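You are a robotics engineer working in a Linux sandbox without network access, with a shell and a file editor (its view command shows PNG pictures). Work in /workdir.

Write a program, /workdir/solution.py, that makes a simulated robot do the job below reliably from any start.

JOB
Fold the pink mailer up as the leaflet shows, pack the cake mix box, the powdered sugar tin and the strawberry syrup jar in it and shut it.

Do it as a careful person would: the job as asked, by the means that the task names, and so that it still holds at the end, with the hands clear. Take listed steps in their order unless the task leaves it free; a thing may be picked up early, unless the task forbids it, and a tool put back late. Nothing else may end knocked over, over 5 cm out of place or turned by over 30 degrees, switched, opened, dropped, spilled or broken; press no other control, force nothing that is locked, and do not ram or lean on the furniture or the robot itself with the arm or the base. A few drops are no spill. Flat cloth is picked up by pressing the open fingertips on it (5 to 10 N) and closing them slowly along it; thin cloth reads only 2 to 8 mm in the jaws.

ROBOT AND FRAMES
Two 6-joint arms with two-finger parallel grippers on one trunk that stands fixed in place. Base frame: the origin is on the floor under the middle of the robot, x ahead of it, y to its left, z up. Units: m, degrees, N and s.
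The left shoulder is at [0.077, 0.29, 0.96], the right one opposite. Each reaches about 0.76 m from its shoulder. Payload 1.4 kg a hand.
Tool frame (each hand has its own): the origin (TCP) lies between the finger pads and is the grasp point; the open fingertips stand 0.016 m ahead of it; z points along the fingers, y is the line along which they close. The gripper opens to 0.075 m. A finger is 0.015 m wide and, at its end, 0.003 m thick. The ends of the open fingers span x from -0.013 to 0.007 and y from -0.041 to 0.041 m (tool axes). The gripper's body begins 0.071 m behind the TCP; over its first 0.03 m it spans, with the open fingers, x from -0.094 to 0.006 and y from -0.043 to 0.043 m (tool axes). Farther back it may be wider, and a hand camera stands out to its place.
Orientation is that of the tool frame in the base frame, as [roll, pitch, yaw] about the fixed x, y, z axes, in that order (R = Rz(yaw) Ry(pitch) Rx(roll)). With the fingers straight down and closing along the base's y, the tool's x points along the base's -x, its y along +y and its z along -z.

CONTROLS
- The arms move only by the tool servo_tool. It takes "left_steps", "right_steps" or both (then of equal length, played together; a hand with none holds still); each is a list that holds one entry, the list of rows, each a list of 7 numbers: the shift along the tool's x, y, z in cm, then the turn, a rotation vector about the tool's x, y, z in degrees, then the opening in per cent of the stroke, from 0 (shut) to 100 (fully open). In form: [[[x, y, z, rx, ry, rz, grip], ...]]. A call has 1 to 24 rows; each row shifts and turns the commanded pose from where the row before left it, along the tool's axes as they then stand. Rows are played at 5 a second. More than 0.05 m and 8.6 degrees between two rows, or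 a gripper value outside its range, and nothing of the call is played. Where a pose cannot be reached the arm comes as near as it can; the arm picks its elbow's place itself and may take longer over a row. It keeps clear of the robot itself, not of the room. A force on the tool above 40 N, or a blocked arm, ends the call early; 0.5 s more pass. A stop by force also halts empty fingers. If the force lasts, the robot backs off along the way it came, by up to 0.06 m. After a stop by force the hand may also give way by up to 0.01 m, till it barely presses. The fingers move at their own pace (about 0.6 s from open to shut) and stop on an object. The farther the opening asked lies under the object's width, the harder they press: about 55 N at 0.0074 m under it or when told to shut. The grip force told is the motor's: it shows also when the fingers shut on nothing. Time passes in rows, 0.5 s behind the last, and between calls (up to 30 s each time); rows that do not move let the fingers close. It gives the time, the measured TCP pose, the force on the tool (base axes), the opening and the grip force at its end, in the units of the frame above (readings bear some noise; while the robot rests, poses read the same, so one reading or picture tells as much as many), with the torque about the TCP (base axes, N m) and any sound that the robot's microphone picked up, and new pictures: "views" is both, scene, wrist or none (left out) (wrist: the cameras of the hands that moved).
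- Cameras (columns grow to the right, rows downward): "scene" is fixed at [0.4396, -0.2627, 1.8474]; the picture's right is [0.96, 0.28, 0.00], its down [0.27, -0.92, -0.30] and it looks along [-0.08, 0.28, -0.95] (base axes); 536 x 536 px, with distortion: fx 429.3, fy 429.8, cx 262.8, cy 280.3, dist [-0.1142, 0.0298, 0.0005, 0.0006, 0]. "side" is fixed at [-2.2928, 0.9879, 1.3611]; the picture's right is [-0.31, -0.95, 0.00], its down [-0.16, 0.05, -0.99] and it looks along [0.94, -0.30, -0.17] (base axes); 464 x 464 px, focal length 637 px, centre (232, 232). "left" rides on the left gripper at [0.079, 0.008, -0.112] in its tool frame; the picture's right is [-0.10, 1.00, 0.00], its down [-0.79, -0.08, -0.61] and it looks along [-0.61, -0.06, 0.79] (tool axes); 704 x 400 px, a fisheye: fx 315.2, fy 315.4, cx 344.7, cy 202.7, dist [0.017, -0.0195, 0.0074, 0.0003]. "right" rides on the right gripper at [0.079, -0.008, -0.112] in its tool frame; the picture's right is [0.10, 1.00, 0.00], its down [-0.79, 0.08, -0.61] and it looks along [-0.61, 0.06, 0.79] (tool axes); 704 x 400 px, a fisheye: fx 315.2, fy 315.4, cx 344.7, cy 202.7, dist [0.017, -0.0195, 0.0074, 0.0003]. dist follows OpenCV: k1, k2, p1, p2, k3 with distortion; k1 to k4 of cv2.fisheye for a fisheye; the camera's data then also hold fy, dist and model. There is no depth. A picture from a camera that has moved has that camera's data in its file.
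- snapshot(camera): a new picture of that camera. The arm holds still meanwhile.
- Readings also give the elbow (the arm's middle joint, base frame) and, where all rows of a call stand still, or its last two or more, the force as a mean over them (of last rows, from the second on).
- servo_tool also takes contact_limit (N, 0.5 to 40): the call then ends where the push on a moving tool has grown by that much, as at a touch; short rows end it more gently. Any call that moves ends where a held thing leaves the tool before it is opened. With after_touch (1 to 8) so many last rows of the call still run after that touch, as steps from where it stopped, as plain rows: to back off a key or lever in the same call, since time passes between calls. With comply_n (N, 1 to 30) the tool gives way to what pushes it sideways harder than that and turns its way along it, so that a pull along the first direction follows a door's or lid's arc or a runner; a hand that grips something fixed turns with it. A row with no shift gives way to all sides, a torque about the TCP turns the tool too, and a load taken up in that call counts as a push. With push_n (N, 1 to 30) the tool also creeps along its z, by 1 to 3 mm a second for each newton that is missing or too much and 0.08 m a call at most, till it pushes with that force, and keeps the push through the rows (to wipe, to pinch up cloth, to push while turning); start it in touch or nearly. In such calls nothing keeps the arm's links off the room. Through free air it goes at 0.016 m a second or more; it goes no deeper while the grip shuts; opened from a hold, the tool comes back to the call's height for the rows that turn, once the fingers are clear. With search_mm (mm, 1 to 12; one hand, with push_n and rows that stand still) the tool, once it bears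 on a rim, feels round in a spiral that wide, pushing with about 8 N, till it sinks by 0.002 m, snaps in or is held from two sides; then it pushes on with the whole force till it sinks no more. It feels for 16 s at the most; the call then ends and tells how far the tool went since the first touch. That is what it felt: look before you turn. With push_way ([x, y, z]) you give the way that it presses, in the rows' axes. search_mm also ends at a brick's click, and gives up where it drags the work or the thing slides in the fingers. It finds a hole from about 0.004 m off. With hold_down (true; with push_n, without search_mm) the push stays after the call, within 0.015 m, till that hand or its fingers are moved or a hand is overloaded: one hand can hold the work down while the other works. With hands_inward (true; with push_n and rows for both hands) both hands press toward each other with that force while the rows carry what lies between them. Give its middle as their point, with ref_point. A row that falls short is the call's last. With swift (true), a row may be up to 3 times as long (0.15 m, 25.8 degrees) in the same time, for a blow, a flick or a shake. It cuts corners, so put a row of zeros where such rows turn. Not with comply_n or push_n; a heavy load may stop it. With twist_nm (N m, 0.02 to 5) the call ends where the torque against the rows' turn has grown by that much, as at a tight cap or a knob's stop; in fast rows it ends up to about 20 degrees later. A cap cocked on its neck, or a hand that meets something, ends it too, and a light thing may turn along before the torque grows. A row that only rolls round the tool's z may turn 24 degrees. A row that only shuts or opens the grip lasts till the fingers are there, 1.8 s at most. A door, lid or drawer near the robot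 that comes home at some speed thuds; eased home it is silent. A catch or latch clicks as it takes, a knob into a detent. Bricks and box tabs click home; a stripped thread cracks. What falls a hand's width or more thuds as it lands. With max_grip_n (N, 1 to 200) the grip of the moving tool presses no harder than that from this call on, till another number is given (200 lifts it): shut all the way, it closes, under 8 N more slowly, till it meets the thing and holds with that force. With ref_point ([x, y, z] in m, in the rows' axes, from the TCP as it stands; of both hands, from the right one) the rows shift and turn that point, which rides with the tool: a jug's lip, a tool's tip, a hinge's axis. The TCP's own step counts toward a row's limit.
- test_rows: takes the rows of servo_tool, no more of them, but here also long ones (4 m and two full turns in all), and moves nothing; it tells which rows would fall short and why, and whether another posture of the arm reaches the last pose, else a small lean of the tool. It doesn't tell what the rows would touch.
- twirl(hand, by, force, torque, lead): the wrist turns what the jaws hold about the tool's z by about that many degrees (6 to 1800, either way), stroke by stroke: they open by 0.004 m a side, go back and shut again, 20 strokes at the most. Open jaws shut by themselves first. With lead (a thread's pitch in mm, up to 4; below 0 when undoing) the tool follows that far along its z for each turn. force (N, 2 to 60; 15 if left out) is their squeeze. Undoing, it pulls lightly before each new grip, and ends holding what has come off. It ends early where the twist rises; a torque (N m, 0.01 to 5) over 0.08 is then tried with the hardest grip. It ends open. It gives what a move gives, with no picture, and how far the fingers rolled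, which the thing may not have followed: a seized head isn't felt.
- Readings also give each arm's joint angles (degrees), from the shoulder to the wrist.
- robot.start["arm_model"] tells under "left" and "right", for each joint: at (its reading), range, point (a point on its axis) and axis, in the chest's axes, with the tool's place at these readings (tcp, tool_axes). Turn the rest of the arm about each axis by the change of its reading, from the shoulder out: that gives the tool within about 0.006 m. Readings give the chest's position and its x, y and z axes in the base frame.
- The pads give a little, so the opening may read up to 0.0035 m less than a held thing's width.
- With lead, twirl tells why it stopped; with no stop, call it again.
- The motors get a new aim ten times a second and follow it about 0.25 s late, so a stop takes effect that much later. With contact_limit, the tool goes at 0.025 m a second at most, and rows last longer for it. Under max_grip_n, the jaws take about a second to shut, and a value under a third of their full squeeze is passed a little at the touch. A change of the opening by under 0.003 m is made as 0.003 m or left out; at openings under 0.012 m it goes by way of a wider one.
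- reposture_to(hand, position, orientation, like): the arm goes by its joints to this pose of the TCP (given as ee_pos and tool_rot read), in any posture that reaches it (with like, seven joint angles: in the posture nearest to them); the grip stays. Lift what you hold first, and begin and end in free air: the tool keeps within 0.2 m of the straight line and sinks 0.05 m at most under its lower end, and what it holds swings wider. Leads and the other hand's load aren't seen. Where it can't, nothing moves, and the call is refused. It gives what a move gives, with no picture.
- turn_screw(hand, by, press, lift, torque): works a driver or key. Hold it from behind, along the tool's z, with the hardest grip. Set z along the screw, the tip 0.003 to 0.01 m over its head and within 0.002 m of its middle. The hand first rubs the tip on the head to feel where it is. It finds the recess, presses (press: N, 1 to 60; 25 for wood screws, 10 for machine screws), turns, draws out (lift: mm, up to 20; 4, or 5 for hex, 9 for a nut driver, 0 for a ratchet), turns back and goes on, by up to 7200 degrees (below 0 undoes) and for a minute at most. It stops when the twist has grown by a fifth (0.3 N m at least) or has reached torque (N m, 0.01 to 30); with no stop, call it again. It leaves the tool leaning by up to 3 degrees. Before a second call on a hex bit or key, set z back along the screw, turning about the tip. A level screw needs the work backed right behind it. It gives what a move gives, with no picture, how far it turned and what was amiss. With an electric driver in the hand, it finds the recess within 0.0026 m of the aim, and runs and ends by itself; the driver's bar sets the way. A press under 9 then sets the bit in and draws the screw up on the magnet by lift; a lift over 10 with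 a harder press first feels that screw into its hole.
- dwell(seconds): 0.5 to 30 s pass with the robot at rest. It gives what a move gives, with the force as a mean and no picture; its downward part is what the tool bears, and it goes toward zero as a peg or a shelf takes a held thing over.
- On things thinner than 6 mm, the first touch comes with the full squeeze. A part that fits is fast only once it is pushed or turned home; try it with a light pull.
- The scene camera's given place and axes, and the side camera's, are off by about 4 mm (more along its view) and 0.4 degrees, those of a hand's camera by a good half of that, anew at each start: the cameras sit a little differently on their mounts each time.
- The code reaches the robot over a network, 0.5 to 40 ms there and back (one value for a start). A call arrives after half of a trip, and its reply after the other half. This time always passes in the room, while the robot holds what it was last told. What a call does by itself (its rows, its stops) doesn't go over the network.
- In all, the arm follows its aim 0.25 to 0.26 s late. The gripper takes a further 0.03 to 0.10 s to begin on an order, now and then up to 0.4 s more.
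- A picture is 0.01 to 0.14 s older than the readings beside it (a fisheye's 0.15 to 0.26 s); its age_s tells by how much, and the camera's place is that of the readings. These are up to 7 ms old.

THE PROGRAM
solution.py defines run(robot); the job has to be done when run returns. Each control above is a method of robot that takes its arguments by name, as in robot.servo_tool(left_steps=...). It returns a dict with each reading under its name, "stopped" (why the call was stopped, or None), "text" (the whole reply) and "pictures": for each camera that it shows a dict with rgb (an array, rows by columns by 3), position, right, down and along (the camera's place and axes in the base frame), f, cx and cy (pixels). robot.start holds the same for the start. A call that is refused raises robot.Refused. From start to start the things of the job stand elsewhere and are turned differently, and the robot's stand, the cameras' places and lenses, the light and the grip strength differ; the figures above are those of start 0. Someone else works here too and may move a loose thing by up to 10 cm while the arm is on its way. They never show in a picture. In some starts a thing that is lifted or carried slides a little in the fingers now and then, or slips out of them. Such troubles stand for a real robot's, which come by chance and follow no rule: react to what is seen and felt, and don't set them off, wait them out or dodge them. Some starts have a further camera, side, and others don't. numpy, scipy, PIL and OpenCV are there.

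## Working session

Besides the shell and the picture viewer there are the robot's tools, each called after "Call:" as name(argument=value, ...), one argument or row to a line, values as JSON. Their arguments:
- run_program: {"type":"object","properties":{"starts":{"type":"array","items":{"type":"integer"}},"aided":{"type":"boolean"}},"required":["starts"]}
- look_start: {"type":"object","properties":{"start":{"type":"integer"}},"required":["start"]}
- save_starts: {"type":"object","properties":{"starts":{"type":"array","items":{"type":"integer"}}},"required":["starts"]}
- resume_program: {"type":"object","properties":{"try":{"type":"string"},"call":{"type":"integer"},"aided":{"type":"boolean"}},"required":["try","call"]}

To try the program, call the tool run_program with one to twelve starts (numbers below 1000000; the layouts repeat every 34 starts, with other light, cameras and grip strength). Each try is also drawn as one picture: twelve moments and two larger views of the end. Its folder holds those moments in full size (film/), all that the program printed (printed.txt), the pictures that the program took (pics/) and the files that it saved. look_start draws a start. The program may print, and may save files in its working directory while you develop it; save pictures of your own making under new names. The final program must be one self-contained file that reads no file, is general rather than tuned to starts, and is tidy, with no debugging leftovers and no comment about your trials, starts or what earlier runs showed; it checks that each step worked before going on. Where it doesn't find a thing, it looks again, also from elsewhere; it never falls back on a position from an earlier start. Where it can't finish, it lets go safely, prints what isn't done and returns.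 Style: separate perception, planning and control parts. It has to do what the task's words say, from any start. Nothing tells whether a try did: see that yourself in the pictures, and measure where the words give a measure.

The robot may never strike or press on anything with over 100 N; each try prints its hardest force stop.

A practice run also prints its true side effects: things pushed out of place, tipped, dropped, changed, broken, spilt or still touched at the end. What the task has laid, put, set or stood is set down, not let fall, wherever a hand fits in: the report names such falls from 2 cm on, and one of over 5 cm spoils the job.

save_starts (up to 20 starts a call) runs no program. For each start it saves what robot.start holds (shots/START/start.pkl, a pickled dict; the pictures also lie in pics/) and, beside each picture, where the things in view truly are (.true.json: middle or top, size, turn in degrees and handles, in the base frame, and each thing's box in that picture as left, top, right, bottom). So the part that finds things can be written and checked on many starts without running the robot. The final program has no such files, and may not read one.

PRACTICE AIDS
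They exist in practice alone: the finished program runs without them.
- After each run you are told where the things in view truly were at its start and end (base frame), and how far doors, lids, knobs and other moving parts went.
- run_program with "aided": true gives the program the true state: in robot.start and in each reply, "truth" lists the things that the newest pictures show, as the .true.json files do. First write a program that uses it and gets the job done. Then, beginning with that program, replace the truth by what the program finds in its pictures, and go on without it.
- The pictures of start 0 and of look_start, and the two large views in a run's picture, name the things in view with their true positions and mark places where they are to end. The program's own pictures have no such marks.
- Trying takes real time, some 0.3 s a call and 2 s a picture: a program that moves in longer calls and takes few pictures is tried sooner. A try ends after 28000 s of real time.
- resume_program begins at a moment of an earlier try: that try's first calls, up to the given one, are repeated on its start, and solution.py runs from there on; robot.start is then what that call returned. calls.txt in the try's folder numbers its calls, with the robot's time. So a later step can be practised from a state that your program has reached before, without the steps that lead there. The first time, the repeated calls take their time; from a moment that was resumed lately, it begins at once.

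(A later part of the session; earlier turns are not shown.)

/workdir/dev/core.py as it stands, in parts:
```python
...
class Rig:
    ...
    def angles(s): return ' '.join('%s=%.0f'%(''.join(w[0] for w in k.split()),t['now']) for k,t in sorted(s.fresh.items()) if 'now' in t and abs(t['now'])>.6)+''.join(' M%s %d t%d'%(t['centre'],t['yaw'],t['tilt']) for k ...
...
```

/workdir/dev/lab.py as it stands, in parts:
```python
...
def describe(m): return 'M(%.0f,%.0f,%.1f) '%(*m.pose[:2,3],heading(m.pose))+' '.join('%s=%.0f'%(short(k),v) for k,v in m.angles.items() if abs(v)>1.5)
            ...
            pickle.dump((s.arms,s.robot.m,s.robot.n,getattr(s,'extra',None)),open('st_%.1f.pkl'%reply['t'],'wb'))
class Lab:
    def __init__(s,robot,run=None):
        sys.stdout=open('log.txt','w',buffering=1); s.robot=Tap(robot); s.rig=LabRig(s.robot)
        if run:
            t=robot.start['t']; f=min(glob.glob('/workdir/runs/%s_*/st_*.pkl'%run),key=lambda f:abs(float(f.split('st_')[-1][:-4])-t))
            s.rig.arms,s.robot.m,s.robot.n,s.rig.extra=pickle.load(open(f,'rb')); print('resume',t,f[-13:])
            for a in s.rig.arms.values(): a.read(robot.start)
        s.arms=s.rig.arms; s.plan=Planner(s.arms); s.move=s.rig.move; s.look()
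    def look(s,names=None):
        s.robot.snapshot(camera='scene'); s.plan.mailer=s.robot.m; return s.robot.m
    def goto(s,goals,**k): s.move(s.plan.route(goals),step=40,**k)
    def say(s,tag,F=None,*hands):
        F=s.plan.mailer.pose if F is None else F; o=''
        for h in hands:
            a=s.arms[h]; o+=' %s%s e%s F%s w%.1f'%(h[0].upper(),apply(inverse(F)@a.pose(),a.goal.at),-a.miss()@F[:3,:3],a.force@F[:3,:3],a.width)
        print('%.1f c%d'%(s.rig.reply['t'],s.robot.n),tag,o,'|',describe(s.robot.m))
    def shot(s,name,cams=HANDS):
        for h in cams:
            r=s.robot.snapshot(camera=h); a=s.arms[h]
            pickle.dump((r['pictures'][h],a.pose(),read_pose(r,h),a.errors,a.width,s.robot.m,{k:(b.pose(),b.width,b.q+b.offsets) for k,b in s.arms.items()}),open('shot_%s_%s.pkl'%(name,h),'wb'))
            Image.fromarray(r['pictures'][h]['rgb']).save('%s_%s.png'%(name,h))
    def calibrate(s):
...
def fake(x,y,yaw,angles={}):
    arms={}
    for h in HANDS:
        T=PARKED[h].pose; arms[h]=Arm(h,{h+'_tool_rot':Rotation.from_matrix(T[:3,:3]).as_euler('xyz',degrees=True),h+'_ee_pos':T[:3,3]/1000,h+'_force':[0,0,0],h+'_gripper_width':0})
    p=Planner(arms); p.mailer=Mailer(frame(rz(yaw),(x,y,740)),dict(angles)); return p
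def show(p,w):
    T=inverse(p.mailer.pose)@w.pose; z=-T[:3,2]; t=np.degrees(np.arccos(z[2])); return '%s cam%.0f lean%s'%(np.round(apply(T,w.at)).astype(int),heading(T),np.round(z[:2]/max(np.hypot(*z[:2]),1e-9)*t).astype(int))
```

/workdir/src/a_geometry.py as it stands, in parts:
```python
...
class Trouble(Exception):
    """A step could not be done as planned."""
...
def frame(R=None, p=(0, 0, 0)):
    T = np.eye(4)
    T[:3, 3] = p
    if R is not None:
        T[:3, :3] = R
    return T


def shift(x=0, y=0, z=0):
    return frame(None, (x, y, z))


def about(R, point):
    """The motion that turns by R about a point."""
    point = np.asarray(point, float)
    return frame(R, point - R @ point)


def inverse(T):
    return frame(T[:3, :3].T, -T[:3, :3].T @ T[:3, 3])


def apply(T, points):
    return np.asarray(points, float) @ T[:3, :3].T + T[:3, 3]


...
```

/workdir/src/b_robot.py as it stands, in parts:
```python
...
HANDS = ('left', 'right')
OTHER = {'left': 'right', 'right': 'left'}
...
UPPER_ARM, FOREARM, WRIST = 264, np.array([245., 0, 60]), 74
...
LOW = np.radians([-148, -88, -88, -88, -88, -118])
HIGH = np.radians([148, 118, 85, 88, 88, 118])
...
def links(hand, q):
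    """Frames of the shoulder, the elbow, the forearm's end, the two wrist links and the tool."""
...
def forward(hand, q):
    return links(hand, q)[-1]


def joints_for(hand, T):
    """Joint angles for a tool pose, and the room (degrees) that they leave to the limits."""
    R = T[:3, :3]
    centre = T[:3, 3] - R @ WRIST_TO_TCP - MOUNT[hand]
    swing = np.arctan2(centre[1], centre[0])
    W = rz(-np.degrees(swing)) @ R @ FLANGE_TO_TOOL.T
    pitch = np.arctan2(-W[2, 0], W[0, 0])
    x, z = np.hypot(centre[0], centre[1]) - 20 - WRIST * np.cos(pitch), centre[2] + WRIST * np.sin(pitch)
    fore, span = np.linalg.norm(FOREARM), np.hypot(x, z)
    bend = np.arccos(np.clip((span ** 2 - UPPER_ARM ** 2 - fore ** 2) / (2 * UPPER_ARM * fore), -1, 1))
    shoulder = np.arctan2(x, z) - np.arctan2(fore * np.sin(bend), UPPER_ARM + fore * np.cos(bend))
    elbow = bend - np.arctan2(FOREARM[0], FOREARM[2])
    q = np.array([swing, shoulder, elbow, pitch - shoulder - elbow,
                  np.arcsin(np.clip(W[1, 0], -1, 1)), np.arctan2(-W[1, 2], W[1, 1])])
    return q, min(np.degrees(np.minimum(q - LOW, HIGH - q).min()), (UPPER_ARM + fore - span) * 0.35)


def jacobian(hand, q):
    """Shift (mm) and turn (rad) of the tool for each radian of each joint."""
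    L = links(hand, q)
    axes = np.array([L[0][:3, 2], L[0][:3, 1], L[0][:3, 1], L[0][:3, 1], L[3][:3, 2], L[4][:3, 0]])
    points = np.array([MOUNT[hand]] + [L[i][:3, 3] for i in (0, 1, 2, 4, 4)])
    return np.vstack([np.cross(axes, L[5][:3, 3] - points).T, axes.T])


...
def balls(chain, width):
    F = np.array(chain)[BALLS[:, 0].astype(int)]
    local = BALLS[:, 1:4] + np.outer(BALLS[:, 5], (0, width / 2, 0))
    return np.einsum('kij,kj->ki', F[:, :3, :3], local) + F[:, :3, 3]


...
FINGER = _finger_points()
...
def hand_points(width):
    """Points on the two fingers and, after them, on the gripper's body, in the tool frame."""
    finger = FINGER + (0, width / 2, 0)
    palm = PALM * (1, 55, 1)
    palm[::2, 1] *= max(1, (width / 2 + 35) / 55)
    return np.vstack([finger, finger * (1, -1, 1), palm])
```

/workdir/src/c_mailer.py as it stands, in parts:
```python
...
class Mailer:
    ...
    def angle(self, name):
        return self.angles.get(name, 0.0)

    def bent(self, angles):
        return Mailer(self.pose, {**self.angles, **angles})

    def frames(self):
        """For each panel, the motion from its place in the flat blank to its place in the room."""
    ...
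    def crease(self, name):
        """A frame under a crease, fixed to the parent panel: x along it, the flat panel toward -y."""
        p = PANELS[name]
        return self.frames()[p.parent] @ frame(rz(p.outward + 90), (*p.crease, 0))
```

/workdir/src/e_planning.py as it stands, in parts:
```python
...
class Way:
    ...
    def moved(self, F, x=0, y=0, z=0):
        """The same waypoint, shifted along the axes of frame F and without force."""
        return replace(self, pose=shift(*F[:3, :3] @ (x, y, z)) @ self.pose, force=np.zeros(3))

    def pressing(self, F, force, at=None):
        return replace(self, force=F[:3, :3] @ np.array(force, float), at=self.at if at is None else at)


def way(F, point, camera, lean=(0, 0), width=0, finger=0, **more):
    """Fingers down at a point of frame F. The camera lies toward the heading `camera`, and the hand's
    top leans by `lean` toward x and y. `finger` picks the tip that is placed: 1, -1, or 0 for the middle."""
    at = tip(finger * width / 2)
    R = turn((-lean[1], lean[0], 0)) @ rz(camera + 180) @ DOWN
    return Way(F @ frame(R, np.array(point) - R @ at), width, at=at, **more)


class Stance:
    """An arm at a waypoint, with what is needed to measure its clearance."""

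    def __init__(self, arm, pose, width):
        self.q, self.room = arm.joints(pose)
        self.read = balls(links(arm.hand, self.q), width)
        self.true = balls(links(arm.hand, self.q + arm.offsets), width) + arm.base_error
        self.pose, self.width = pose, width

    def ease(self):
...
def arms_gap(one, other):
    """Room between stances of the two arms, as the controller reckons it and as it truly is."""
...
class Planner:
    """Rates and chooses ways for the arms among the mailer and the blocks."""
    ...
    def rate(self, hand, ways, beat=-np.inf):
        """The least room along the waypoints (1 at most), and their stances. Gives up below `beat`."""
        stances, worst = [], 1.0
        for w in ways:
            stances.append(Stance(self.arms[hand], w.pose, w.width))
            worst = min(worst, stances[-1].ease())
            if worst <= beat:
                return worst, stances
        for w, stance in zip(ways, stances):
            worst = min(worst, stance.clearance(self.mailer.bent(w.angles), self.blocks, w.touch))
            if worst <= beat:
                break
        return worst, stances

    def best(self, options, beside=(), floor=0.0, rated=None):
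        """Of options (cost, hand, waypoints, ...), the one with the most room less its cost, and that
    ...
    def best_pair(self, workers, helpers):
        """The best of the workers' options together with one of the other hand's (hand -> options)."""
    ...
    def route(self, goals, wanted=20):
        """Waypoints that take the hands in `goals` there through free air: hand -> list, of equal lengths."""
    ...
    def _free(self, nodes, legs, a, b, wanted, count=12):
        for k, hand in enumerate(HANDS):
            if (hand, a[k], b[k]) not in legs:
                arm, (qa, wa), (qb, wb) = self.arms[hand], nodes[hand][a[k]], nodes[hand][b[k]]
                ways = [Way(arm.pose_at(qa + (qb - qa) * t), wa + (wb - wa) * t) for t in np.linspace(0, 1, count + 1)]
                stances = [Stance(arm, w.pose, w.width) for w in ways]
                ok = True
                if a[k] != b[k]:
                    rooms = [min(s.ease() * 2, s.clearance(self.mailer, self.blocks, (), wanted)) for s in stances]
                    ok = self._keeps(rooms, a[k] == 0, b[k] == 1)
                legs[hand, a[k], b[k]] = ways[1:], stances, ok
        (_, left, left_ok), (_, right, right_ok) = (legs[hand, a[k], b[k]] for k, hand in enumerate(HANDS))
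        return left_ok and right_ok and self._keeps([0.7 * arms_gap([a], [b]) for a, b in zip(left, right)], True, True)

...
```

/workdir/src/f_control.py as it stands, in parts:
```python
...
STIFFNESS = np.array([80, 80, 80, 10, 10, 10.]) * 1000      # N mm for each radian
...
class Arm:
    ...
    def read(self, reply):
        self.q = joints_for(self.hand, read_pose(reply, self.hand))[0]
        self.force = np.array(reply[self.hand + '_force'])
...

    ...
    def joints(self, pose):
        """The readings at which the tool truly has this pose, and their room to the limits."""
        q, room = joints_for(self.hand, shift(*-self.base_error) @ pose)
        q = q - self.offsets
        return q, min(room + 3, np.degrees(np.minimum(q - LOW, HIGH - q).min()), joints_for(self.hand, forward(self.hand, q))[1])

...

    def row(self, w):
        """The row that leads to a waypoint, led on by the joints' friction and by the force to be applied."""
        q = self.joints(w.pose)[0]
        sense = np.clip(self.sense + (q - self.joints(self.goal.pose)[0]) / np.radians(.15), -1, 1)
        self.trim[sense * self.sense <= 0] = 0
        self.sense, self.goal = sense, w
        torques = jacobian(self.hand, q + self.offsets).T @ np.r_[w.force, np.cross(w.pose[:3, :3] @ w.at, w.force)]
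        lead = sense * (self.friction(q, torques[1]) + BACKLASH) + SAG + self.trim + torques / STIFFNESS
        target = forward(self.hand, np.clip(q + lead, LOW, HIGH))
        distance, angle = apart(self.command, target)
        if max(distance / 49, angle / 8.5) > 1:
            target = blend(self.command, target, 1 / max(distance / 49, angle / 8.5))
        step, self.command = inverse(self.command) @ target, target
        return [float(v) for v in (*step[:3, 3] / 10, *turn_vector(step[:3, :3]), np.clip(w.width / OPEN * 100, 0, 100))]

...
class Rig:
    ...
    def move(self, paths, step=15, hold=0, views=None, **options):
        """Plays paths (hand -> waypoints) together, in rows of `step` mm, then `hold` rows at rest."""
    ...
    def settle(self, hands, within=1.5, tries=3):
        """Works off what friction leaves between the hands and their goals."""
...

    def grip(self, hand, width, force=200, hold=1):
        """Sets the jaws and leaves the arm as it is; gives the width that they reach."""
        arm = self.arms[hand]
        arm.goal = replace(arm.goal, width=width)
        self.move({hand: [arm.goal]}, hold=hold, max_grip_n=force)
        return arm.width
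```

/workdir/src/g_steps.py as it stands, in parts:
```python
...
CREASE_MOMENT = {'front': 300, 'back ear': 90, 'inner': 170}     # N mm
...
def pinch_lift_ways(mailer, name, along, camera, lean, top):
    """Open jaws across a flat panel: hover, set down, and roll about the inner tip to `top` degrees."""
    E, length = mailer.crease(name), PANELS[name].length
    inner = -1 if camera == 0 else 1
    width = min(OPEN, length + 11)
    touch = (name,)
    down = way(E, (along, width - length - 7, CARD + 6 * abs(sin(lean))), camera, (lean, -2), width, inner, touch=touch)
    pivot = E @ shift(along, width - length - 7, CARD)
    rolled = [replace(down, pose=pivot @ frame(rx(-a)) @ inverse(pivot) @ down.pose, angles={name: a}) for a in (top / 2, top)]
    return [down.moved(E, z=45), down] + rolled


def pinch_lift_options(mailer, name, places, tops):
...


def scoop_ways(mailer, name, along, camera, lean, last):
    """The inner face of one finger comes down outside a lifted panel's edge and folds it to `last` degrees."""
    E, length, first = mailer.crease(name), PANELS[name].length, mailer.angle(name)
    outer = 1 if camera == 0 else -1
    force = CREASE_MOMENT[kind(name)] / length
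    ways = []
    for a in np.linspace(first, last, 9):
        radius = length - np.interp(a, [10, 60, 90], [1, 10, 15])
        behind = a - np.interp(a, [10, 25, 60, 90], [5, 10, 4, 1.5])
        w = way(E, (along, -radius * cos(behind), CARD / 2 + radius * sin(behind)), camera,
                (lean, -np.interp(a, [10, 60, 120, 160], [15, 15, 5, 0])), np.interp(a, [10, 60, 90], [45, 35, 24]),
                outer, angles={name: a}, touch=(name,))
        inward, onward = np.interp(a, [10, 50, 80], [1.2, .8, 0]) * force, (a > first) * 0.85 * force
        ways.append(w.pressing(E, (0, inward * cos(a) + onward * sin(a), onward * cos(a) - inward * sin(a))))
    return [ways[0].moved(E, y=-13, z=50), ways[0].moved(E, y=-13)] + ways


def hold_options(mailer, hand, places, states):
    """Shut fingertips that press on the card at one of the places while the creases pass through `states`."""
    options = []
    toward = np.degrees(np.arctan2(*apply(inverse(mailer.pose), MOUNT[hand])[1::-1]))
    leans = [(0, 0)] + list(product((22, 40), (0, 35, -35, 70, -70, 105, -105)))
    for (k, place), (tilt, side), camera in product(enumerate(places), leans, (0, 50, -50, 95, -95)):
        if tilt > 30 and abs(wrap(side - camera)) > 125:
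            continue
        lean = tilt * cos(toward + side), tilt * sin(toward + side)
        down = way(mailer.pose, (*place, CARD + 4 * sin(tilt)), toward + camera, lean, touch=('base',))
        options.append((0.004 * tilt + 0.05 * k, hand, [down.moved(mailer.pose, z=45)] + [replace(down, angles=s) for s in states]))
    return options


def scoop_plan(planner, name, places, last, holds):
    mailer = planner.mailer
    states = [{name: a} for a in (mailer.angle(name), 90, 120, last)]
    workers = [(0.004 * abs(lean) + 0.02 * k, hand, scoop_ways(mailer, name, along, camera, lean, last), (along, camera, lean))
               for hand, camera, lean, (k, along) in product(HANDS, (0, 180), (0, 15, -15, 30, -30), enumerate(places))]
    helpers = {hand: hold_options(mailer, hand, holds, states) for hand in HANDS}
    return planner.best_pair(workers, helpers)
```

```bash
cd /workdir; cat > src/h_job.py <<'E'
# ---------------------------------------------------------------------------------------------
# The steps of the job
# ---------------------------------------------------------------------------------------------

class Job:
    def __init__(self, rig):
        self.rig, self.arms, self.move = rig, rig.arms, rig.move
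        self.planner = Planner(rig.arms)

    @property
    def mailer(self):
        return self.planner.mailer

    def note(self, *_):
        pass

    def go(self, goals, **options):
        self.move(self.planner.route(goals), step=40, **options)

    def alone(self, hand, ways):
        """Goes to the first of the waypoints, with the other hand out of the way of them all."""
        other = self.arms[OTHER[hand]]
        stances = self.planner.rate(hand, ways)[1]
        goals = {hand: ways[0]}
        if arms_gap(stances, [Stance(other, other.goal.pose, other.width)]) < 2:
            goals[other.hand] = PARKED[other.hand]
        self.go(goals)

    def pinch_lift(self, name, places, tops=(50, 40, 32), press=20, squeeze=12):
        """Takes a flat panel from crease to edge and tips it up, so that its edge stays off the table."""
        option, value = self.planner.best(pinch_lift_options(self.mailer, name, places, tops))
        if not option:
            raise Trouble(f'no hand reaches the {name}')
        _, hand, ways, top = option
        arm, down, E = self.arms[hand], ways[1], self.mailer.crease(name)
        self.note('pinch %s %.2f top %d' % (name, value, top), down)
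        self.alone(hand, ways)
        self.move({hand: [down.moved(E, z=9)]})
        self.rig.settle([hand])
        self.note('above', E, hand)
        inner = np.sign(down.at[1])
        self.move({hand: [down, down.pressing(E, (0, 0, -0.6 * press), tip(8 * inner)),
                          down.pressing(E, (0, 0, -press), tip(inner * down.width / 3))]}, step=6)
        self.note('down', E, hand)
        held = self.rig.grip(hand, 0, squeeze)
        at = tip(inner * held / 2)
        place = apply(inverse(E) @ arm.pose(), at)
        self.note('shut %s' % place, E, hand)
        pivot = E @ shift(place[0], place[1], CARD)

        def rolled(angle, force):
            pose = pivot @ frame(rx(-angle)) @ inverse(pivot) @ down.pose
            return Way(pose).pressing(E, (0, 0, -force), tip(inner * (held / 2 + 8)))

        self.move({hand: [rolled(a, np.interp(a, [20, 60], [press, 0.6 * press])) for a in np.linspace(5, top, 4)]}, step=14, hold=2)
        self.note('top', E, hand)
        kept = arm.width > PANELS[name].length - 14
        self.move({hand: [rolled(0.45 * top, 0.5 * press), rolled(0.4 * top, 0)]}, step=20)
        self.rig.grip(hand, min(OPEN, held + 8), hold=0)
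        self.move({hand: [replace(rolled(0.3 * top, 0), width=min(OPEN, held + 8)).moved(E, z=60)]}, step=20)
        self.mailer.angles[name] = 0.57 * (top - 12) * kept
        return kept

    def scoop(self, name, places, last, holds, press):
        """Folds a lifted panel well past upright while the other hand holds the blank down."""
        options, value = scoop_plan(self.planner, name, places, last, holds)
        if not options:
            raise Trouble(f'the hands do not reach the {name}')
        (_, hand, ways, _), (_, other, holding) = options
        E = self.mailer.crease(name)
        self.note('scoop %s %.2f' % (name, value), ways[2], holding[1])
        self.go({hand: ways[0], other: holding[0]})
        hold = holding[1]
        self.move({hand: [ways[1].moved(E, z=8)], other: [hold.moved(E, z=9)]})
        self.rig.settle([hand], 2)
        self.note('above', E, hand, other)
        self.move({hand: [ways[1]], other: [hold, hold.pressing(E, (0, 0, -press))]}, step=8)
        self.move({hand: [ways[1].moved(E, y=7), ways[2]]}, step=8)
        self.note('touch', E, hand, other)

        def against(w):
            return replace(hold, force=np.r_[-0.6 * w.force[:2], -press])

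        for part in (ways[3:6], ways[6:]):
            self.move({hand: part, other: [against(w) for w in part]}, step=12, hold=4 * (part[-1] is ways[-1]), views='scene')
            self.note('fold', E, hand, other)
        back = [w.moved(E) for w in ways[:1:-1] if w.angles[name] > 0.42 * last]
        self.move({hand: back + [back[-1].moved(E, y=-8, z=50)], other: [hold.pressing(E, (0, 0, -8))]}, step=25)
        self.move({other: [hold, holding[0]]}, step=20)
        self.mailer.angles[name] = 0.59 * (last - 12)
E
python3 - <<'E'
s=open('/workdir/dev/lab.py').read()
s=s.replace("class Lab:","class Lab(Job):").replace("s.arms=s.rig.arms; s.plan=Planner(s.arms); s.move=s.rig.move; s.look()","Job.__init__(s,s.rig); s.plan=s.planner; s.look()")
s=s.replace("s.plan.mailer=s.robot.m; return s.robot.m","s.plan.mailer=s.robot.m.bent({}); print('  look',describe(s.robot.m)); return s.robot.m")
s=s.replace("    def say(s,","    def note(s,tag,*a):\n        if a and isinstance(a[0],Way): print(tag,' || '.join(show(s.plan,w) for w in a))\n        else: s.say(tag,*a)\n    def say(s,")
open('/workdir/dev/lab.py','w').write(s)
E
cat > solution.py <<'E'
import sys; sys.path.insert(0,'/workdir/dev')
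from lab import *
@guarded
def run(robot):
    j=Lab(robot); print(j.robot.things.keys()); j.calibrate(); j.look()
    for s in SIDES:
        print(j.pinch_lift(('inner',s),(0,20,-20))); j.look()
    print(j.pinch_lift('front',(30,-30,60,-60))); j.look()
    j.scoop('front',(30,-30,60,-60),150,[(0,22),(35,22),(-35,22),(65,22),(-65,22)],22); j.look()
    for s in SIDES:
        print(j.pinch_lift(('back ear',s),(0,),press=16,squeeze=10)); j.look()
        j.scoop(('back ear',s),(0,),152,[(-30*s,80),(0,40),(-60*s,40),(60*s,0),(0,0)],12); j.look()
    j.go(PARKED); j.look(); j.shot('a')
E
cat > tools/log <<'E'
#!/bin/bash
cat $(ls -d /workdir/runs/* | tail -1)/log.txt
E
chmod +x tools/log
```

```text
(no output)
```

Call:
run_program(
  starts=[16],
  aided=true,
)

```text
start 16: the program ran to its end; ended at 109 s after 60 calls; force stops 0; side effects: kit box back is still touched; picture: runs/024_start16/film.png
truly, at the start (base frame, m): pink mailer middle [0.349, 0.125, 0.741], turned -63.0 degrees; cake mix box middle [0.541, -0.138, 0.766], turned 56.0 degrees; pink mailer inside top [0.353, 0.127, 0.743], turned -63.0 degrees; powdered sugar tin middle [0.604, -0.204, 0.766], turned 41.0 degrees; strawberry syrup jar middle [0.688, -0.231, 0.773], turned 53.0 degrees; pink mailer front wall middle [0.258, 0.078, 0.741], turned to 0.0 degrees (shut 90.0, open 0.0); pink mailer left outer wall middle [0.283, 0.254, 0.741], turned to 0.0 degrees (shut 90.0, open 0.0); pink mailer left front ear middle [0.197, 0.199, 0.741], turned to -0.0 degrees (shut 90.0, open 0.0); pink mailer back wall middle [0.441, 0.172, 0.741], turned to -0.0 degrees (shut 90.0, open 0.0); pink mailer right front ear middle [0.321, -0.042, 0.741], turned to -0.0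 degrees (shut 90.0, open 0.0); pink mailer right outer wall middle [0.416, -0.004, 0.741], turned to 0.0 degrees (shut 90.0, open 0.0); pink mailer left wall top middle [0.265, 0.289, 0.741], turned to 0.0 degrees (shut 90.0, open 0.0); pink mailer left back ear middle [0.378, 0.292, 0.741], turned to 0.0 degrees (shut 90.0, open 0.0); pink mailer right wall top middle [0.434, -0.039, 0.741], turned to 0.0 degrees (shut 90.0, open 0.0); pink mailer right back ear middle [0.502, 0.052, 0.741], turned to 0.0 degrees (shut 90.0, open 0.0); pink mailer left inner wall middle [0.247, 0.324, 0.741], turned to 0.0 degrees (shut 90.0, open 0.0)
truly, at the end (base frame, m): pink mailer middle [0.355, 0.132, 0.741], turned -60.0 degrees; cake mix box middle [0.541, -0.138, 0.766], turned 56.0 degrees; pink mailer inside top [0.359, 0.134, 0.743], turned -60.0 degrees; powdered sugar tin middle [0.604, -0.204, 0.766], turned 41.0 degrees; strawberry syrup jar middle [0.688, -0.231, 0.773], turned 53.0 degrees; pink mailer right back ear middle [0.51, 0.065, 0.742], turned to 0.0 degrees (shut 90.0, open 0.0); pink mailer right outer wall middle [0.427, 0.006, 0.742], turned to 0.0 degrees (shut 90.0, open 0.0); pink mailer right wall top middle [0.446, -0.029, 0.742], turned to -0.2 degrees (shut 90.0, open 0.0); pink mailer front wall middle [0.289, 0.094, 0.776], turned to 74.5 degrees (shut 90.0, open 0.0); pink mailer right lid wing middle [0.595, 0.125, 0.742], turned to 0.0 degrees (shut 90.0, open 0.0); pink mailer right front ear middle [0.355, -0.023, 0.775], turned to -0.8 degrees (shut 90.0, open 0.0); pink mailer right inner wall middle [0.465, -0.061, 0.754], turned to 20.2 degrees (shut 90.0, open 0.0); pink mailer back wall middle [0.445, 0.183, 0.742], turned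 to 0.0 degrees (shut 90.0, open 0.0); pink mailer lid middle [0.533, 0.233, 0.742], turned to -0.0 degrees (shut 90.0, open 0.0); pink mailer left front ear middle [0.222, 0.212, 0.775], turned to -0.8 degrees (shut 90.0, open 0.0); pink mailer tuck flap middle [0.618, 0.281, 0.741], turned to 0.0 degrees (shut 90.0, open 0.0)
truly, parts that move: pink mailer front wall turns from 90 (shut) to 0 (open) degrees: 0 at the start, 0 to 137.2 on the way, 74.5 at the end; pink mailer left outer wall turns from 90 (shut) to 0 (open) degrees: 0 at the start, 0 to 0 on the way, 0 at the end; pink mailer left front ear turns from 90 (shut) to 0 (open) degrees: -0 at the start, -4.8 to -0 on the way, -0.8 at the end; pink mailer back wall turns from 90 (shut) to 0 (open) degrees: -0 at the start, -0 to -0 on the way, 0 at the end; pink mailer right front ear turns from 90 (shut) to 0 (open) degrees: -0 at the start, -4.8 to -0 on the way, -0.8 at the end; pink mailer right outer wall turns from 90 (shut) to 0 (open) degrees: 0 at the start, 0 to 0 on the way, 0 at the end; pink mailer left wall top turns from 90 (shut) to 0 (open) degrees: 0 at the start, -0.2 to 0.4 on the way, -0.1 at the end; pink mailer left back ear turns from 90 (shut) to 0 (open) degrees: 0 at the start, 0 to 0 on the way, 0 at the end
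```

```bash
/workdir/tools/log
```

```text
  look M(349,125,-62.7) 
dict_keys(['pink mailer', 'cake mix box', 'pink mailer inside', 'powdered sugar tin', 'strawberry syrup jar', 'pink mailer front wall', 'pink mailer left outer wall', 'pink mailer left front ear', 'pink mailer back wall', 'pink mailer right front ear', 'pink mailer right outer wall', 'pink mailer left wall top', 'pink mailer left back ear', 'pink mailer right wall top', 'pink mailer right back ear', 'pink mailer left inner wall'])
left 6 [1.  0.7 0.5 0.9 1.  1.7] [0.5 0.1 0.2 0.3 0.4 0.7] [ 2.1 -5.6 -2.6  0.1  3.8 -6.8 -0.1  0.2  0.1]
right 6 [0.5 0.6 1.5 1.5 1.8 1.8] [ 0.4  0.3  0.2  2.4 -2.2  2.6] [11.2  2.6 -4.   1.7  0.7  4.3 -0.1  0.  -0. ]
  look M(349,125,-62.7) 
pinch ('inner', 1) 0.94 top 50 [191   0   5] cam-90 lean[  2 -15]
23.2 c11 above  R[ 1.  -3.7 13.3] e[ 1.  -0.7 -0.2] F[ 1.6  0.9 -0.7] w75.2 | M(349,125,-62.7) 
25.5 c12 down  R[ -8.8 -15.7  -3. ] e[-8.9 -0.2 -7.2] F[ 1.6  3.1 19.4] w74.8 | M(349,125,-62.7) 
31.2 c13 shut [-9.6 -9.3 -3.4]  R[ -9.5 -16.3  -3.6] e[-9.6 -0.8 -7.7] F[ 1.4  0.8 20. ] w64.0 | M(351,120,-62.5) 
34.6 c14 top  R[-7.6  2.6 -2.9] e[-7.6  4.9 -0.2] F[-4.6 -1.1 15.9] w64.0 | M(350,120,-62.5) r.in=49
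True
  look M(349,131,-61.8) r.in=20
pinch ('inner', -1) 0.79 top 40 [-191    0    5] cam-90 lean[-2 15]
43.1 c20 above  L[-0.2 -3.  12.1] e[-0.2 -0.  -1.4] F[0.5 1.  0.3] w75.2 | M(349,131,-61.8) r.in=20
45.4 c21 down  L[ -5.  -15.4  -1. ] e[-5.   0.1 -5.1] F[-1.2  4.6 17. ] w74.4 | M(349,131,-61.8) r.in=20
51.1 c22 shut [ -4.5 -12.1  -1.2]  L[ -4.5 -18.5  -1.4] e[-4.6 -3.  -5.5] F[-1.2  0.4 19.6] w62.8 | M(346,135,-62.0) r.in=20
54.1 c23 top  L[-4.6 -2.6 -1.5] e[-4.6  0.   1.3] F[ 1.  -1.3 15.9] w62.8 | M(346,135,-62.0) l.in=39 r.in=20
True
  look M(352,130,-60.7) l.in=16 r.in=20
pinch front 1.00 top 50 [ 30 -71   3] cam180 lean[ 0 -2]
65.1 c31 above  L[29.7 -4.9 11.7] e[-0.3  0.1 -0.3] F[-1.2 -0.8  0.5] w74.0 | M(352,130,-60.7) l.in=16 r.in=20
67.4 c32 down  L[ 25.5 -19.9  -1.8] e[-4.5 -2.4 -4.4] F[ 2.8 -0.3 21.4] w74.0 | M(352,130,-60.6) l.in=16 r.in=20
73.2 c33 shut [25.3 -8.7 -1.8]  L[ 25.3 -16.5  -2.1] e[-4.7  1.  -4.6] F[ 1.2 -1.5 20. ] w65.6 | M(351,130,-60.4) l.in=16 r.in=20
76.5 c34 top  L[24.8  0.2 -3.8] e[-5.2  4.3 -1.6] F[-1.7 -0.5 15.9] w65.6 | M(351,130,-60.4) fr=49 l.in=16 r.in=20
True
  look M(355,132,-60.7) fr=18 l.in=16 r.in=20
scoop front 0.80 [  60 -136   14] cam180 lean[  0 -15] || [ 0 22  6] cam-98 lean[-40   3]
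89.5 c42 above  R[ 61.  -81.2  23.7] e[1.  1.3 1.6] F[-0.7  2.5 -0.3] w43.2 L[-1.6 86.2 14.6] e[-1.6 -2.3  0. ] F[ 0.  -0.6  1.5] w0.0 | M(355,132,-60.7) fr=18 l.in=16 r.in=20
93.0 c44 touch  R[ 60.5 -64.9  15.8] e[0.5 4.5 1.7] F[ 1.7 -4.8  1.5] w43.2 L[-8.7 79.3 -3.3] e[-8.7 -9.2 -8.9] F[ 2.7  0.1 17.4] w0.0 | M(355,132,-60.7) fr=19 l.in=16 r.in=20
94.6 c45 fold  R[ 59.8 -25.2  55.6] e[-0.2  1.8 -1.4] F[-0.1 -6.3  1.1] w32.8 L[-10.3  80.   -3.3] e[-10.3  -8.5  -8.9] F[ 1.5  1.6 19.7] w0.0 | M(355,132,-60.4) fr=65 l.in=16 r.in=20
97.6 c46 fold  R[58.4 49.6 41. ] e[-1.6  0.2  9.2] F[ 1.9 -4.6  6.7] w25.6 L[-9.8 80.  -3.4] e[-9.8 -8.5 -9. ] F[ 2.3  1.1 17.5] w0.0 | M(355,132,-60.4) fr=137 l.frea=-5 r.frea=-5 l.in=16 r.in=20
  look M(355,132,-60.4) fr=74 l.in=16 r.in=20
pinch ('back ear', 1) 0.94 top 50 [101 100   5] cam-90 lean[  2 -15]
107.5 c53 above  L[ 1.3  3.8 13. ] e[ 1.3 -0.2 -0.6] F[-0.9  1.5 -0.5] w73.2 | M(355,132,-60.2) fr=74 l.in=16 r.in=20
!! 109.2 None ['ached as far as the arm can: row 6 (row 6: the arm would meet the other arm; short by 0.008 m and 1.0 degrees)']
^^^^^^^^^^^^^^^^^^^^^^^^^^^^^^^^^^^^^^^^^^^^^^
                      down.pressing(E, (0, 0, -press), tip(inner * down.width / 3))]}, step=6)
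                      ^^^^^^^^^^^^^^^^^^^^^^^^^^^^^^^^^^^^^^^^^^^^^^^^^^^^^^^^^^^^^^^^^^^^^^^^
  File "/workdir/src/f_control.py", line 125, in move
    self._take(self.robot.servo_tool(**rows, **options), paths)
    ~~~~~~~~~~^^^^^^^^^^^^^^^^^^^^^^^^^^^^^^^^^^^^^^^^^^^^^^^^^
  File "/workdir/dev/lab.py", line 40, in _take
    try: Rig._take(s,reply,hands)
         ~~~~~~~~~^^^^^^^^^^^^^^^
  File "/workdir/src/f_control.py", line 146, in _take
    raise Stopped(reply['stopped'] or 'a pose could not be reached')
lab.Stopped: a pose could not be reached
```

```bash
cd /workdir
python3 - <<'E'
s=open('/workdir/src/e_planning.py').read()
s=s.replace('''    def __init__(self, arm, pose, width):
        self.q, self.room = arm.joints(pose)
        self.read = balls(links(arm.hand, self.q), width)
        self.true = balls(links(arm.hand, self.q + arm.offsets), width) + arm.base_error
        self.pose, self.width = pose, width
''','''    def __init__(self, arm, w):
        q, self.room = arm.joints(w.pose)
        self.pose, self.width = w.pose, w.width
        self.true = balls(links(arm.hand, q + arm.offsets), w.width) + arm.base_error
        if w.force.any():
            q = q + arm.torques(q, w) / STIFFNESS
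            self.room = min(self.room, room_of(q) + 2)
        self.read = balls(links(arm.hand, q), w.width)
''').replace('Stance(self.arms[hand], w.pose, w.width)','Stance(self.arms[hand], w)').replace('Stance(arm, w.pose, w.width)','Stance(arm, w)')
open('/workdir/src/e_planning.py','w').write(s)
s=open('/workdir/src/b_robot.py').read()
s=s.replace('''    return q, min(np.degrees(np.minimum(q - LOW, HIGH - q).min()), (UPPER_ARM + fore - span) * 0.35)
''','''    return q, min(room_of(q), 7 + (UPPER_ARM + fore - span - 8) * 0.9)


def room_of(q):
    """Degrees to the nearest joint limit, a stretched elbow included."""
    return np.degrees(min((q - LOW).min(), (HIGH - q).min(), q[2] + np.arctan2(FOREARM[0], FOREARM[2]) - 0.2))
''')
open('/workdir/src/b_robot.py','w').write(s)
s=open('/workdir/src/f_control.py').read()
s=s.replace("return q, min(room + 3, np.degrees(np.minimum(q - LOW, HIGH - q).min()), joints_for(self.hand, forward(self.hand, q))[1])","return q, min(room + 3, room_of(q))")
s=s.replace("        torques = jacobian(self.hand, q + self.offsets).T @ np.r_[w.force, np.cross(w.pose[:3, :3] @ w.at, w.force)]\n","        torques = self.torques(q, w)\n")
s=s.replace('''    def row(self, w):''','''    def torques(self, q, w):
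        return jacobian(self.hand, q + self.offsets).T @ np.r_[w.force, np.cross(w.pose[:3, :3] @ w.at, w.force)]

    def row(self, w):''').replace('force=200, hold=1','force=200, hold=0')
open('/workdir/src/f_control.py','w').write(s)
s=open('/workdir/src/g_steps.py').read()
s=s.replace("angles={name: a}) for a in (top / 2, top)]\n    return [down.moved(E, z=45), down] + rolled","angles={name: a}) for a in (0, top / 2, top)]\n    return [down.moved(E, z=45), down] + [w.pressing(E, (0, 0, -n)) for w, n in zip(rolled, (20, 20, 14))]")
s=s.replace("(a > first) * 0.85 * force","(a > first) * np.interp(a, [130, 150], [0.9, 2 if name == 'front' else 1]) * force")
s=s.replace("def hold_options(mailer, hand, places, states):","def hold_options(mailer, hand, places, states, press):").replace("[down.moved(mailer.pose, z=45)] + [replace(down, angles=s) for s in states]))","[down.moved(mailer.pose, z=45), down.pressing(mailer.pose, (0, 0, -press))] +\n                        [replace(down, angles=s) for s in states]))")
s=s.replace("def scoop_plan(planner, name, places, last, holds):","def scoop_plan(planner, name, places, last, holds, press):").replace("holds, states) for","holds, states, press) for")
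s+='''

def touching(w, mailer, name, force=0.0):
    """The waypoint, shifted till its fingers just touch a panel's outer face, and pushing on it."""
    F = mailer.bent(w.angles).frames()[name]
    outline = np.array(PANELS[name].outline, np.float32)
    points = apply(inverse(F) @ w.pose, hand_points(w.width)[:2 * len(FINGER)])
    near = points[np.abs(points[:, 2]) < 45]
    beyond = np.array([-cv2.pointPolygonTest(outline, (float(x), float(y)), True) for x, y, _ in near])
    depth = (near[:, 2] - 1.2 * np.maximum(beyond, 0) ** 1.5).max()
    return w.moved(F, z=-depth).pressing(F, (0, 0, force))


def clamp_options(mailer, name, angle, places, states, height=45):
    """Jaws that come down astride a standing wall and hold it at `angle`."""
    W = mailer.crease(name) @ about(rx(90 - angle), (0, 0, CARD / 2))
    options = {hand: [] for hand in HANDS}
    for hand, camera, lean, (k, along) in product(HANDS, (0, 180), (0, 15, -15, 30, -30, 42, -42), enumerate(places)):
        down = way(W, (along, 0, height), camera, (lean, 0), 50, touch=(name,))
        shut = [replace(down, width=CARD, angles={name: angle, **s}) for s in states]
        options[hand].append((0.004 * abs(lean) + 0.04 * k, hand, [down.moved(W, z=60), down] + shut))
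    return options


def front_ear_ways(mailer, side, wall, camera, swing, lean, last):
    """Shut fingers that sweep a front ear round, from behind its outer face."""
    name, M = ('front ear', side), mailer.pose
    ways = []
    for a in np.linspace(-8, last, 9):
        angles = {'front': wall, name: a}
        point = apply(inverse(M) @ mailer.bent(angles).frames()[name], (side * 151, -110, 0))
        w = way(M, point, 90 + side * (camera + swing * (a / last - 0.5)), (side * lean[0], lean[1]), angles=angles, touch=(name,))
        ways.append(touching(w, mailer, name, 2.0 * (a > 0)))
    return [ways[0].moved(M, y=-14, z=55), ways[0].moved(M, y=-14)] + ways + [ways[5].moved(M, z=55)]


def front_ear_plan(planner, side, wall, last):
    mailer = planner.mailer
    workers = [(0.004 * np.hypot(*lean) + 0.001 * abs(camera - 90), hand, front_ear_ways(mailer, side, wall, camera, swing, lean, last))
               for camera, swing, lean in product((90, 120, 150, 180, 210), (0, 60), [(0, 0), (15, 0), (28, 0), (15, -15), (15, 15)])
               for hand in HANDS]
    states = [{('front ear', side): a} for a in (0, last)]
    return planner.best_pair(workers, clamp_options(mailer, 'front', wall, [-side * x for x in (45, 25, 65)], states))


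def crank_ways(mailer, side, camera, leans, last):
    """Jaws that take a standing back ear and, with it, swing the back wall up to `last` degrees."""
    name, M = ('back ear', side), mailer.pose
    ways = []
    for a in np.linspace(0, last, 7):
        angles = {name: 90, 'back': a}
        point = apply(inverse(M) @ mailer.bent(angles).frames()[name], (side * 146, 112, CARD / 2))
        w = way(M, point, camera, (0, -np.interp(a, [0, last], leans)), CARD, angles=angles, touch=(name,))
        radial = point[1:] - (66.5, CARD / 2)
        force = (a > 0) * (CREASE_MOMENT['front'] + 70 * cos(a)) / (radial @ radial)
        ways.append(w.pressing(M, (0, -force * radial[1], force * radial[0])))
    return [replace(ways[0], width=45).moved(M, z=55), replace(ways[0], width=45)] + ways


def crank_plan(planner, side, last):
    mailer = planner.mailer
    workers = [(0.003 * abs(leans[1] - 40) + 0.003 * abs(leans[0] - 20), hand, crank_ways(mailer, side, camera, leans, last))
               for hand, camera, leans in product(HANDS, (-90, 90), product((5, 20, 35), (34, 40, 46)))]
    states = [{'back': a} for a in (0, last)]
    places = [(-side * x, y) for x, y in [(20, 10), (45, 10), (20, -15), (45, -15), (0, 10)]]
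    return planner.best_pair(workers, {hand: hold_options(mailer, hand, places, states, 20) for hand in HANDS})


def roll_ways(mailer, side, along, camera, lean, tilt):
    """Shut fingers lift a side by its edge and roll it over the ears; then the jaws part, reach down on
    both faces and close it. Gives the waypoints of the lift and of the closing."""
    outer, rim, inner = ('outer', side), ('rim', side), ('inner', side)
    E, start = mailer.crease(outer), mailer.angle(inner) + mailer.angle(rim)
    touch = (outer, rim, inner)
    finger = -1 if camera == 0 else 1

    def state(wall, top):
        share = np.clip(top - start, 0, None) / 2
        return {outer: wall, rim: min(share, 90), inner: top - min(share, 90)}

    def spot(angles, radius):
        return apply(inverse(E) @ mailer.bent(angles).frames()[inner], (side * (188 + radius), side * along, 0))

    lift = []
    for wall, top, radius, back, force in [
            (0, start, 62, tilt, 0), (12, start, 60, tilt, 1.2), (30, start, 57, tilt, 1.2), (50, start, 56, tilt - 5, 1.2),
            (70, start, 55, 25, 1.3), (90, start + 3, 55, 20, 1.5), (90, 45, 53, 12, 3), (90, 68, 47, 4, 3.5), (90, 90, 38, -6, 4.2)]:
        angles = state(wall, top)
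        w = way(E, spot(angles, radius), camera, (lean, -back), angles=angles, touch=touch)
        lift.append(touching(w, mailer, inner, force))
    close = []
    for top in (90, 105, 120, 135, 150, 165, 180):
        angles = {outer: 90, rim: min(top / 2, 90), inner: top - min(top / 2, 90)}
        point = spot(angles, 38)
        w = way(E, point, camera, (lean, np.interp(top, [90, 120], [6, 0])), point[1] + np.interp(top, [90, 150, 180], [7, 4, 1.5]),
                finger, angles=angles, touch=touch + (('front ear', side), ('back ear', side)))
        close.append(w.pressing(E, (0, 0, -4.2 * max(cos(top - 90), 0.5))))
    return [lift[0].moved(E, y=-14, z=50), lift[0].moved(E, y=-14)] + lift, close


def roll_options(mailer, side):
    options = []
    for hand, along, camera, lean, tilt in product(HANDS, (0, -12), (-90, 90), (18, 25, 32), (35, 28)):
        lift, close = roll_ways(mailer, side, side * along, 90 - side * camera if camera < 0 else 90 - side * camera, -side * lean, tilt)
        options.append((0.004 * lean - 0.07 + 0.01 * (35 - tilt), hand, lift + close, len(lift)))
    return options
'''
s=s.replace("90 - side * camera if camera < 0 else 90 - side * camera","90 - side * camera")
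open('/workdir/src/g_steps.py','w').write(s)
s=open('/workdir/src/h_job.py').read()
s=s.replace("[Stance(other, other.goal.pose, other.width)]) < 2","[Stance(other, other.goal)]) < 3").replace("last, holds)\n        if not","last, holds, press)\n        if not").replace("hold = holding[1]","hold = holding[2]").replace("press=20, squeeze=12","press=18, squeeze=12").replace("squeeze)\n        at","squeeze)\n        at")
s+='''
    def front_ear(self, side, wall=86, last=160):
        options, value = front_ear_plan(self.planner, side, wall, last)
        if not options:
            raise Trouble('the hands do not reach a front ear')
        (_, hand, ways), (_, other, holding) = options
        M = self.mailer.pose
        self.note('front ear %d %.2f' % (side, value), ways[2], ways[-2], holding[1])
        self.go({hand: ways[0], other: holding[0]})
        self.move({hand: [ways[1]], other: [holding[1]]})
        self.rig.settle([other], 2)
        self.rig.grip(other, 0, 30)
        self.move({other: [replace(holding[1], width=0).pressing(M, (0, 0, -6))]})
        self.note('clamped', M, hand, other)
        for part in (ways[2:7], ways[7:-1]):
            self.move({hand: part}, step=15, hold=4 * (part[-1] is ways[-2]), views='scene')
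            self.note('sweep', M, hand, other)
        self.move({hand: [w.moved(M) for w in ways[-3:-7:-1]] + [ways[-6].moved(M, z=55)]}, step=25)
        self.move({other: [replace(holding[1], width=0)]})
        self.rig.grip(other, 50)
        self.move({other: [holding[0]]}, step=20)
        self.mailer.angles['front ear', side] = 0.59 * (last - 12)

    def crank(self, side, last=86):
        options, value = crank_plan(self.planner, side, last)
        if not options:
            raise Trouble('the hands do not reach a back ear')
        (_, hand, ways), (_, other, holding) = options
        M, hold = self.mailer.pose, holding[2]
        self.note('crank %d %.2f' % (side, value), ways[2], ways[-1], hold)
        self.go({hand: ways[0], other: holding[0]})
        self.move({hand: [ways[1]], other: [hold.moved(M, z=9)]})
        self.rig.settle([hand], 2)
        self.move({other: [hold, holding[1]]}, step=8)
        self.rig.grip(hand, 0, 14)
        self.note('gripped', M, hand, other)
        for part in (ways[3:6], ways[6:]):
            self.move({hand: [replace(w, width=0) for w in part],
                       other: [replace(hold, force=np.r_[-0.6 * w.force[:2], -20]) for w in part]}, step=12, hold=2, views='scene')
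            self.note('crank', M, hand, other)
        self.rig.grip(hand, 0, 45)
        self.move({other: [hold, holding[0]]}, step=15, views='scene')
        self.note('left', M, hand, other)
        self.mailer.angles.update(ways[-1].angles)
        return hand

    def roll(self, side, holder):
        hand = OTHER[holder]
        option, value = self.planner.best([o for o in roll_options(self.mailer, side) if o[1] == hand],
                                          [Stance(self.arms[holder], self.arms[holder].goal)])
        if not option:
            raise Trouble('the hands do not reach a side')
        _, _, ways, count = option
        M = self.mailer.pose
        self.note('roll %d %.2f' % (side, value), ways[2], ways[-1])
        self.go({hand: ways[0]})
        self.move({hand: [ways[1]]})
        self.rig.settle([hand], 2)
        for part in (ways[2:4], ways[4:6], ways[6:8], ways[8:count], ways[count:count + 1], ways[count + 1:count + 4], ways[count + 4:]):
            self.move({hand: part}, step=10, views='scene', max_grip_n=200)
            self.note('roll', M, hand, holder)
        self.rig.grip(hand, 0, 50)
        self.note('shut', M, hand, holder)
'''
open('/workdir/src/h_job.py','w').write(s)
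E
cat > /tmp/t.py <<'E'
import sys; sys.path.insert(0,'/workdir/dev')
from lab import *
for P in [(355,132,-60),(370,100,-70)]:
    print(P); p=fake(*P,{'front':80,('inner',1):20,('inner',-1):20,('back ear',1):90,('back ear',-1):90})
    for s in SIDES:
        t=time.time(); o,v=front_ear_plan(p,s,86,160); print('fe',s,'%.2f'%v,o and (o[0][1],show(p,o[0][2][2]),show(p,o[0][2][-2]),show(p,o[1][2][1])),'%.1f'%(time.time()-t)); p.mailer.angles['front ear',s]=85
    for s in SIDES:
        t=time.time(); o,v=crank_plan(p,s,86); print('crank',s,'%.2f'%v,o and (o[0][1],show(p,o[0][2][2]),show(p,o[0][2][-1]),show(p,o[1][2][1])),'%.1f'%(time.time()-t))
    p.mailer.angles['back']=86
    for s in SIDES:
        t=time.time(); o,v=p.best(roll_options(p.mailer,s),floor=-2); print('roll',s,'%.2f'%v,o and (o[1],[show(p,w) for w in o[2][2::4]]),'%.1f'%(time.time()-t))
E
python3 /tmp/t.py
```

```text
(355, 132, -60)
fe 1 0.82 ('right', '[148 -93  43] cam-153 lean[0 0]', '[ 65 -46  47] cam-90 lean[0 0]', '[-45 -70  45] cam178 lean[-30  -4]') 1.0
fe -1 0.33 ('left', '[-145 -117   42] cam-121 lean[-15  15]', '[-64 -47  46] cam-121 lean[-15  15]', '[ 45 -70  45] cam180 lean[ 0 -4]') 0.6
crank 1 0.24 ('right', '[105 112  42] cam-90 lean[  0 -35]', '[105  29  50] cam-90 lean[  0 -34]', '[-20 -15   4] cam159 lean[-22   2]') 1.4
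crank -1 0.00 None 0.1
roll 1 0.97 ('right', ['[252   0   8] cam-98 lean[ 35 -25]', '[140   0 131] cam-96 lean[ 25 -25]', '[66  0 84] cam-89 lean[ -6 -25]', '[74  0 51] cam-90 lean[  0 -25]']) 0.4
roll -1 -2.00 None 0.4
(370, 100, -70)
fe 1 0.82 ('right', '[148 -93  43] cam-153 lean[0 0]', '[ 65 -46  47] cam-90 lean[0 0]', '[-45 -70  45] cam178 lean[-30  -4]') 1.1
fe -1 0.82 ('left', '[-148  -93   43] cam-27 lean[0 0]', '[-65 -46  47] cam-90 lean[0 0]', '[ 45 -70  45] cam2 lean[30 -4]') 0.9
crank 1 0.10 ('right', '[105 112  42] cam-90 lean[  0 -35]', '[105  29  50] cam-90 lean[  0 -40]', '[-20 -15   4] cam-91 lean[-18 -13]') 1.5
crank -1 0.03 ('left', '[-105  112   43] cam-90 lean[  0 -20]', '[-105   29   50] cam-90 lean[  0 -40]', '[20 10  6] cam-3 lean[ 37 -15]') 0.8
roll 1 0.97 ('right', ['[252   0   8] cam-98 lean[ 35 -25]', '[140   0 131] cam-96 lean[ 25 -25]', '[66  0 84] cam-89 lean[ -6 -25]', '[74  0 51] cam-90 lean[  0 -25]']) 0.4
roll -1 -2.00 None 0.4
```

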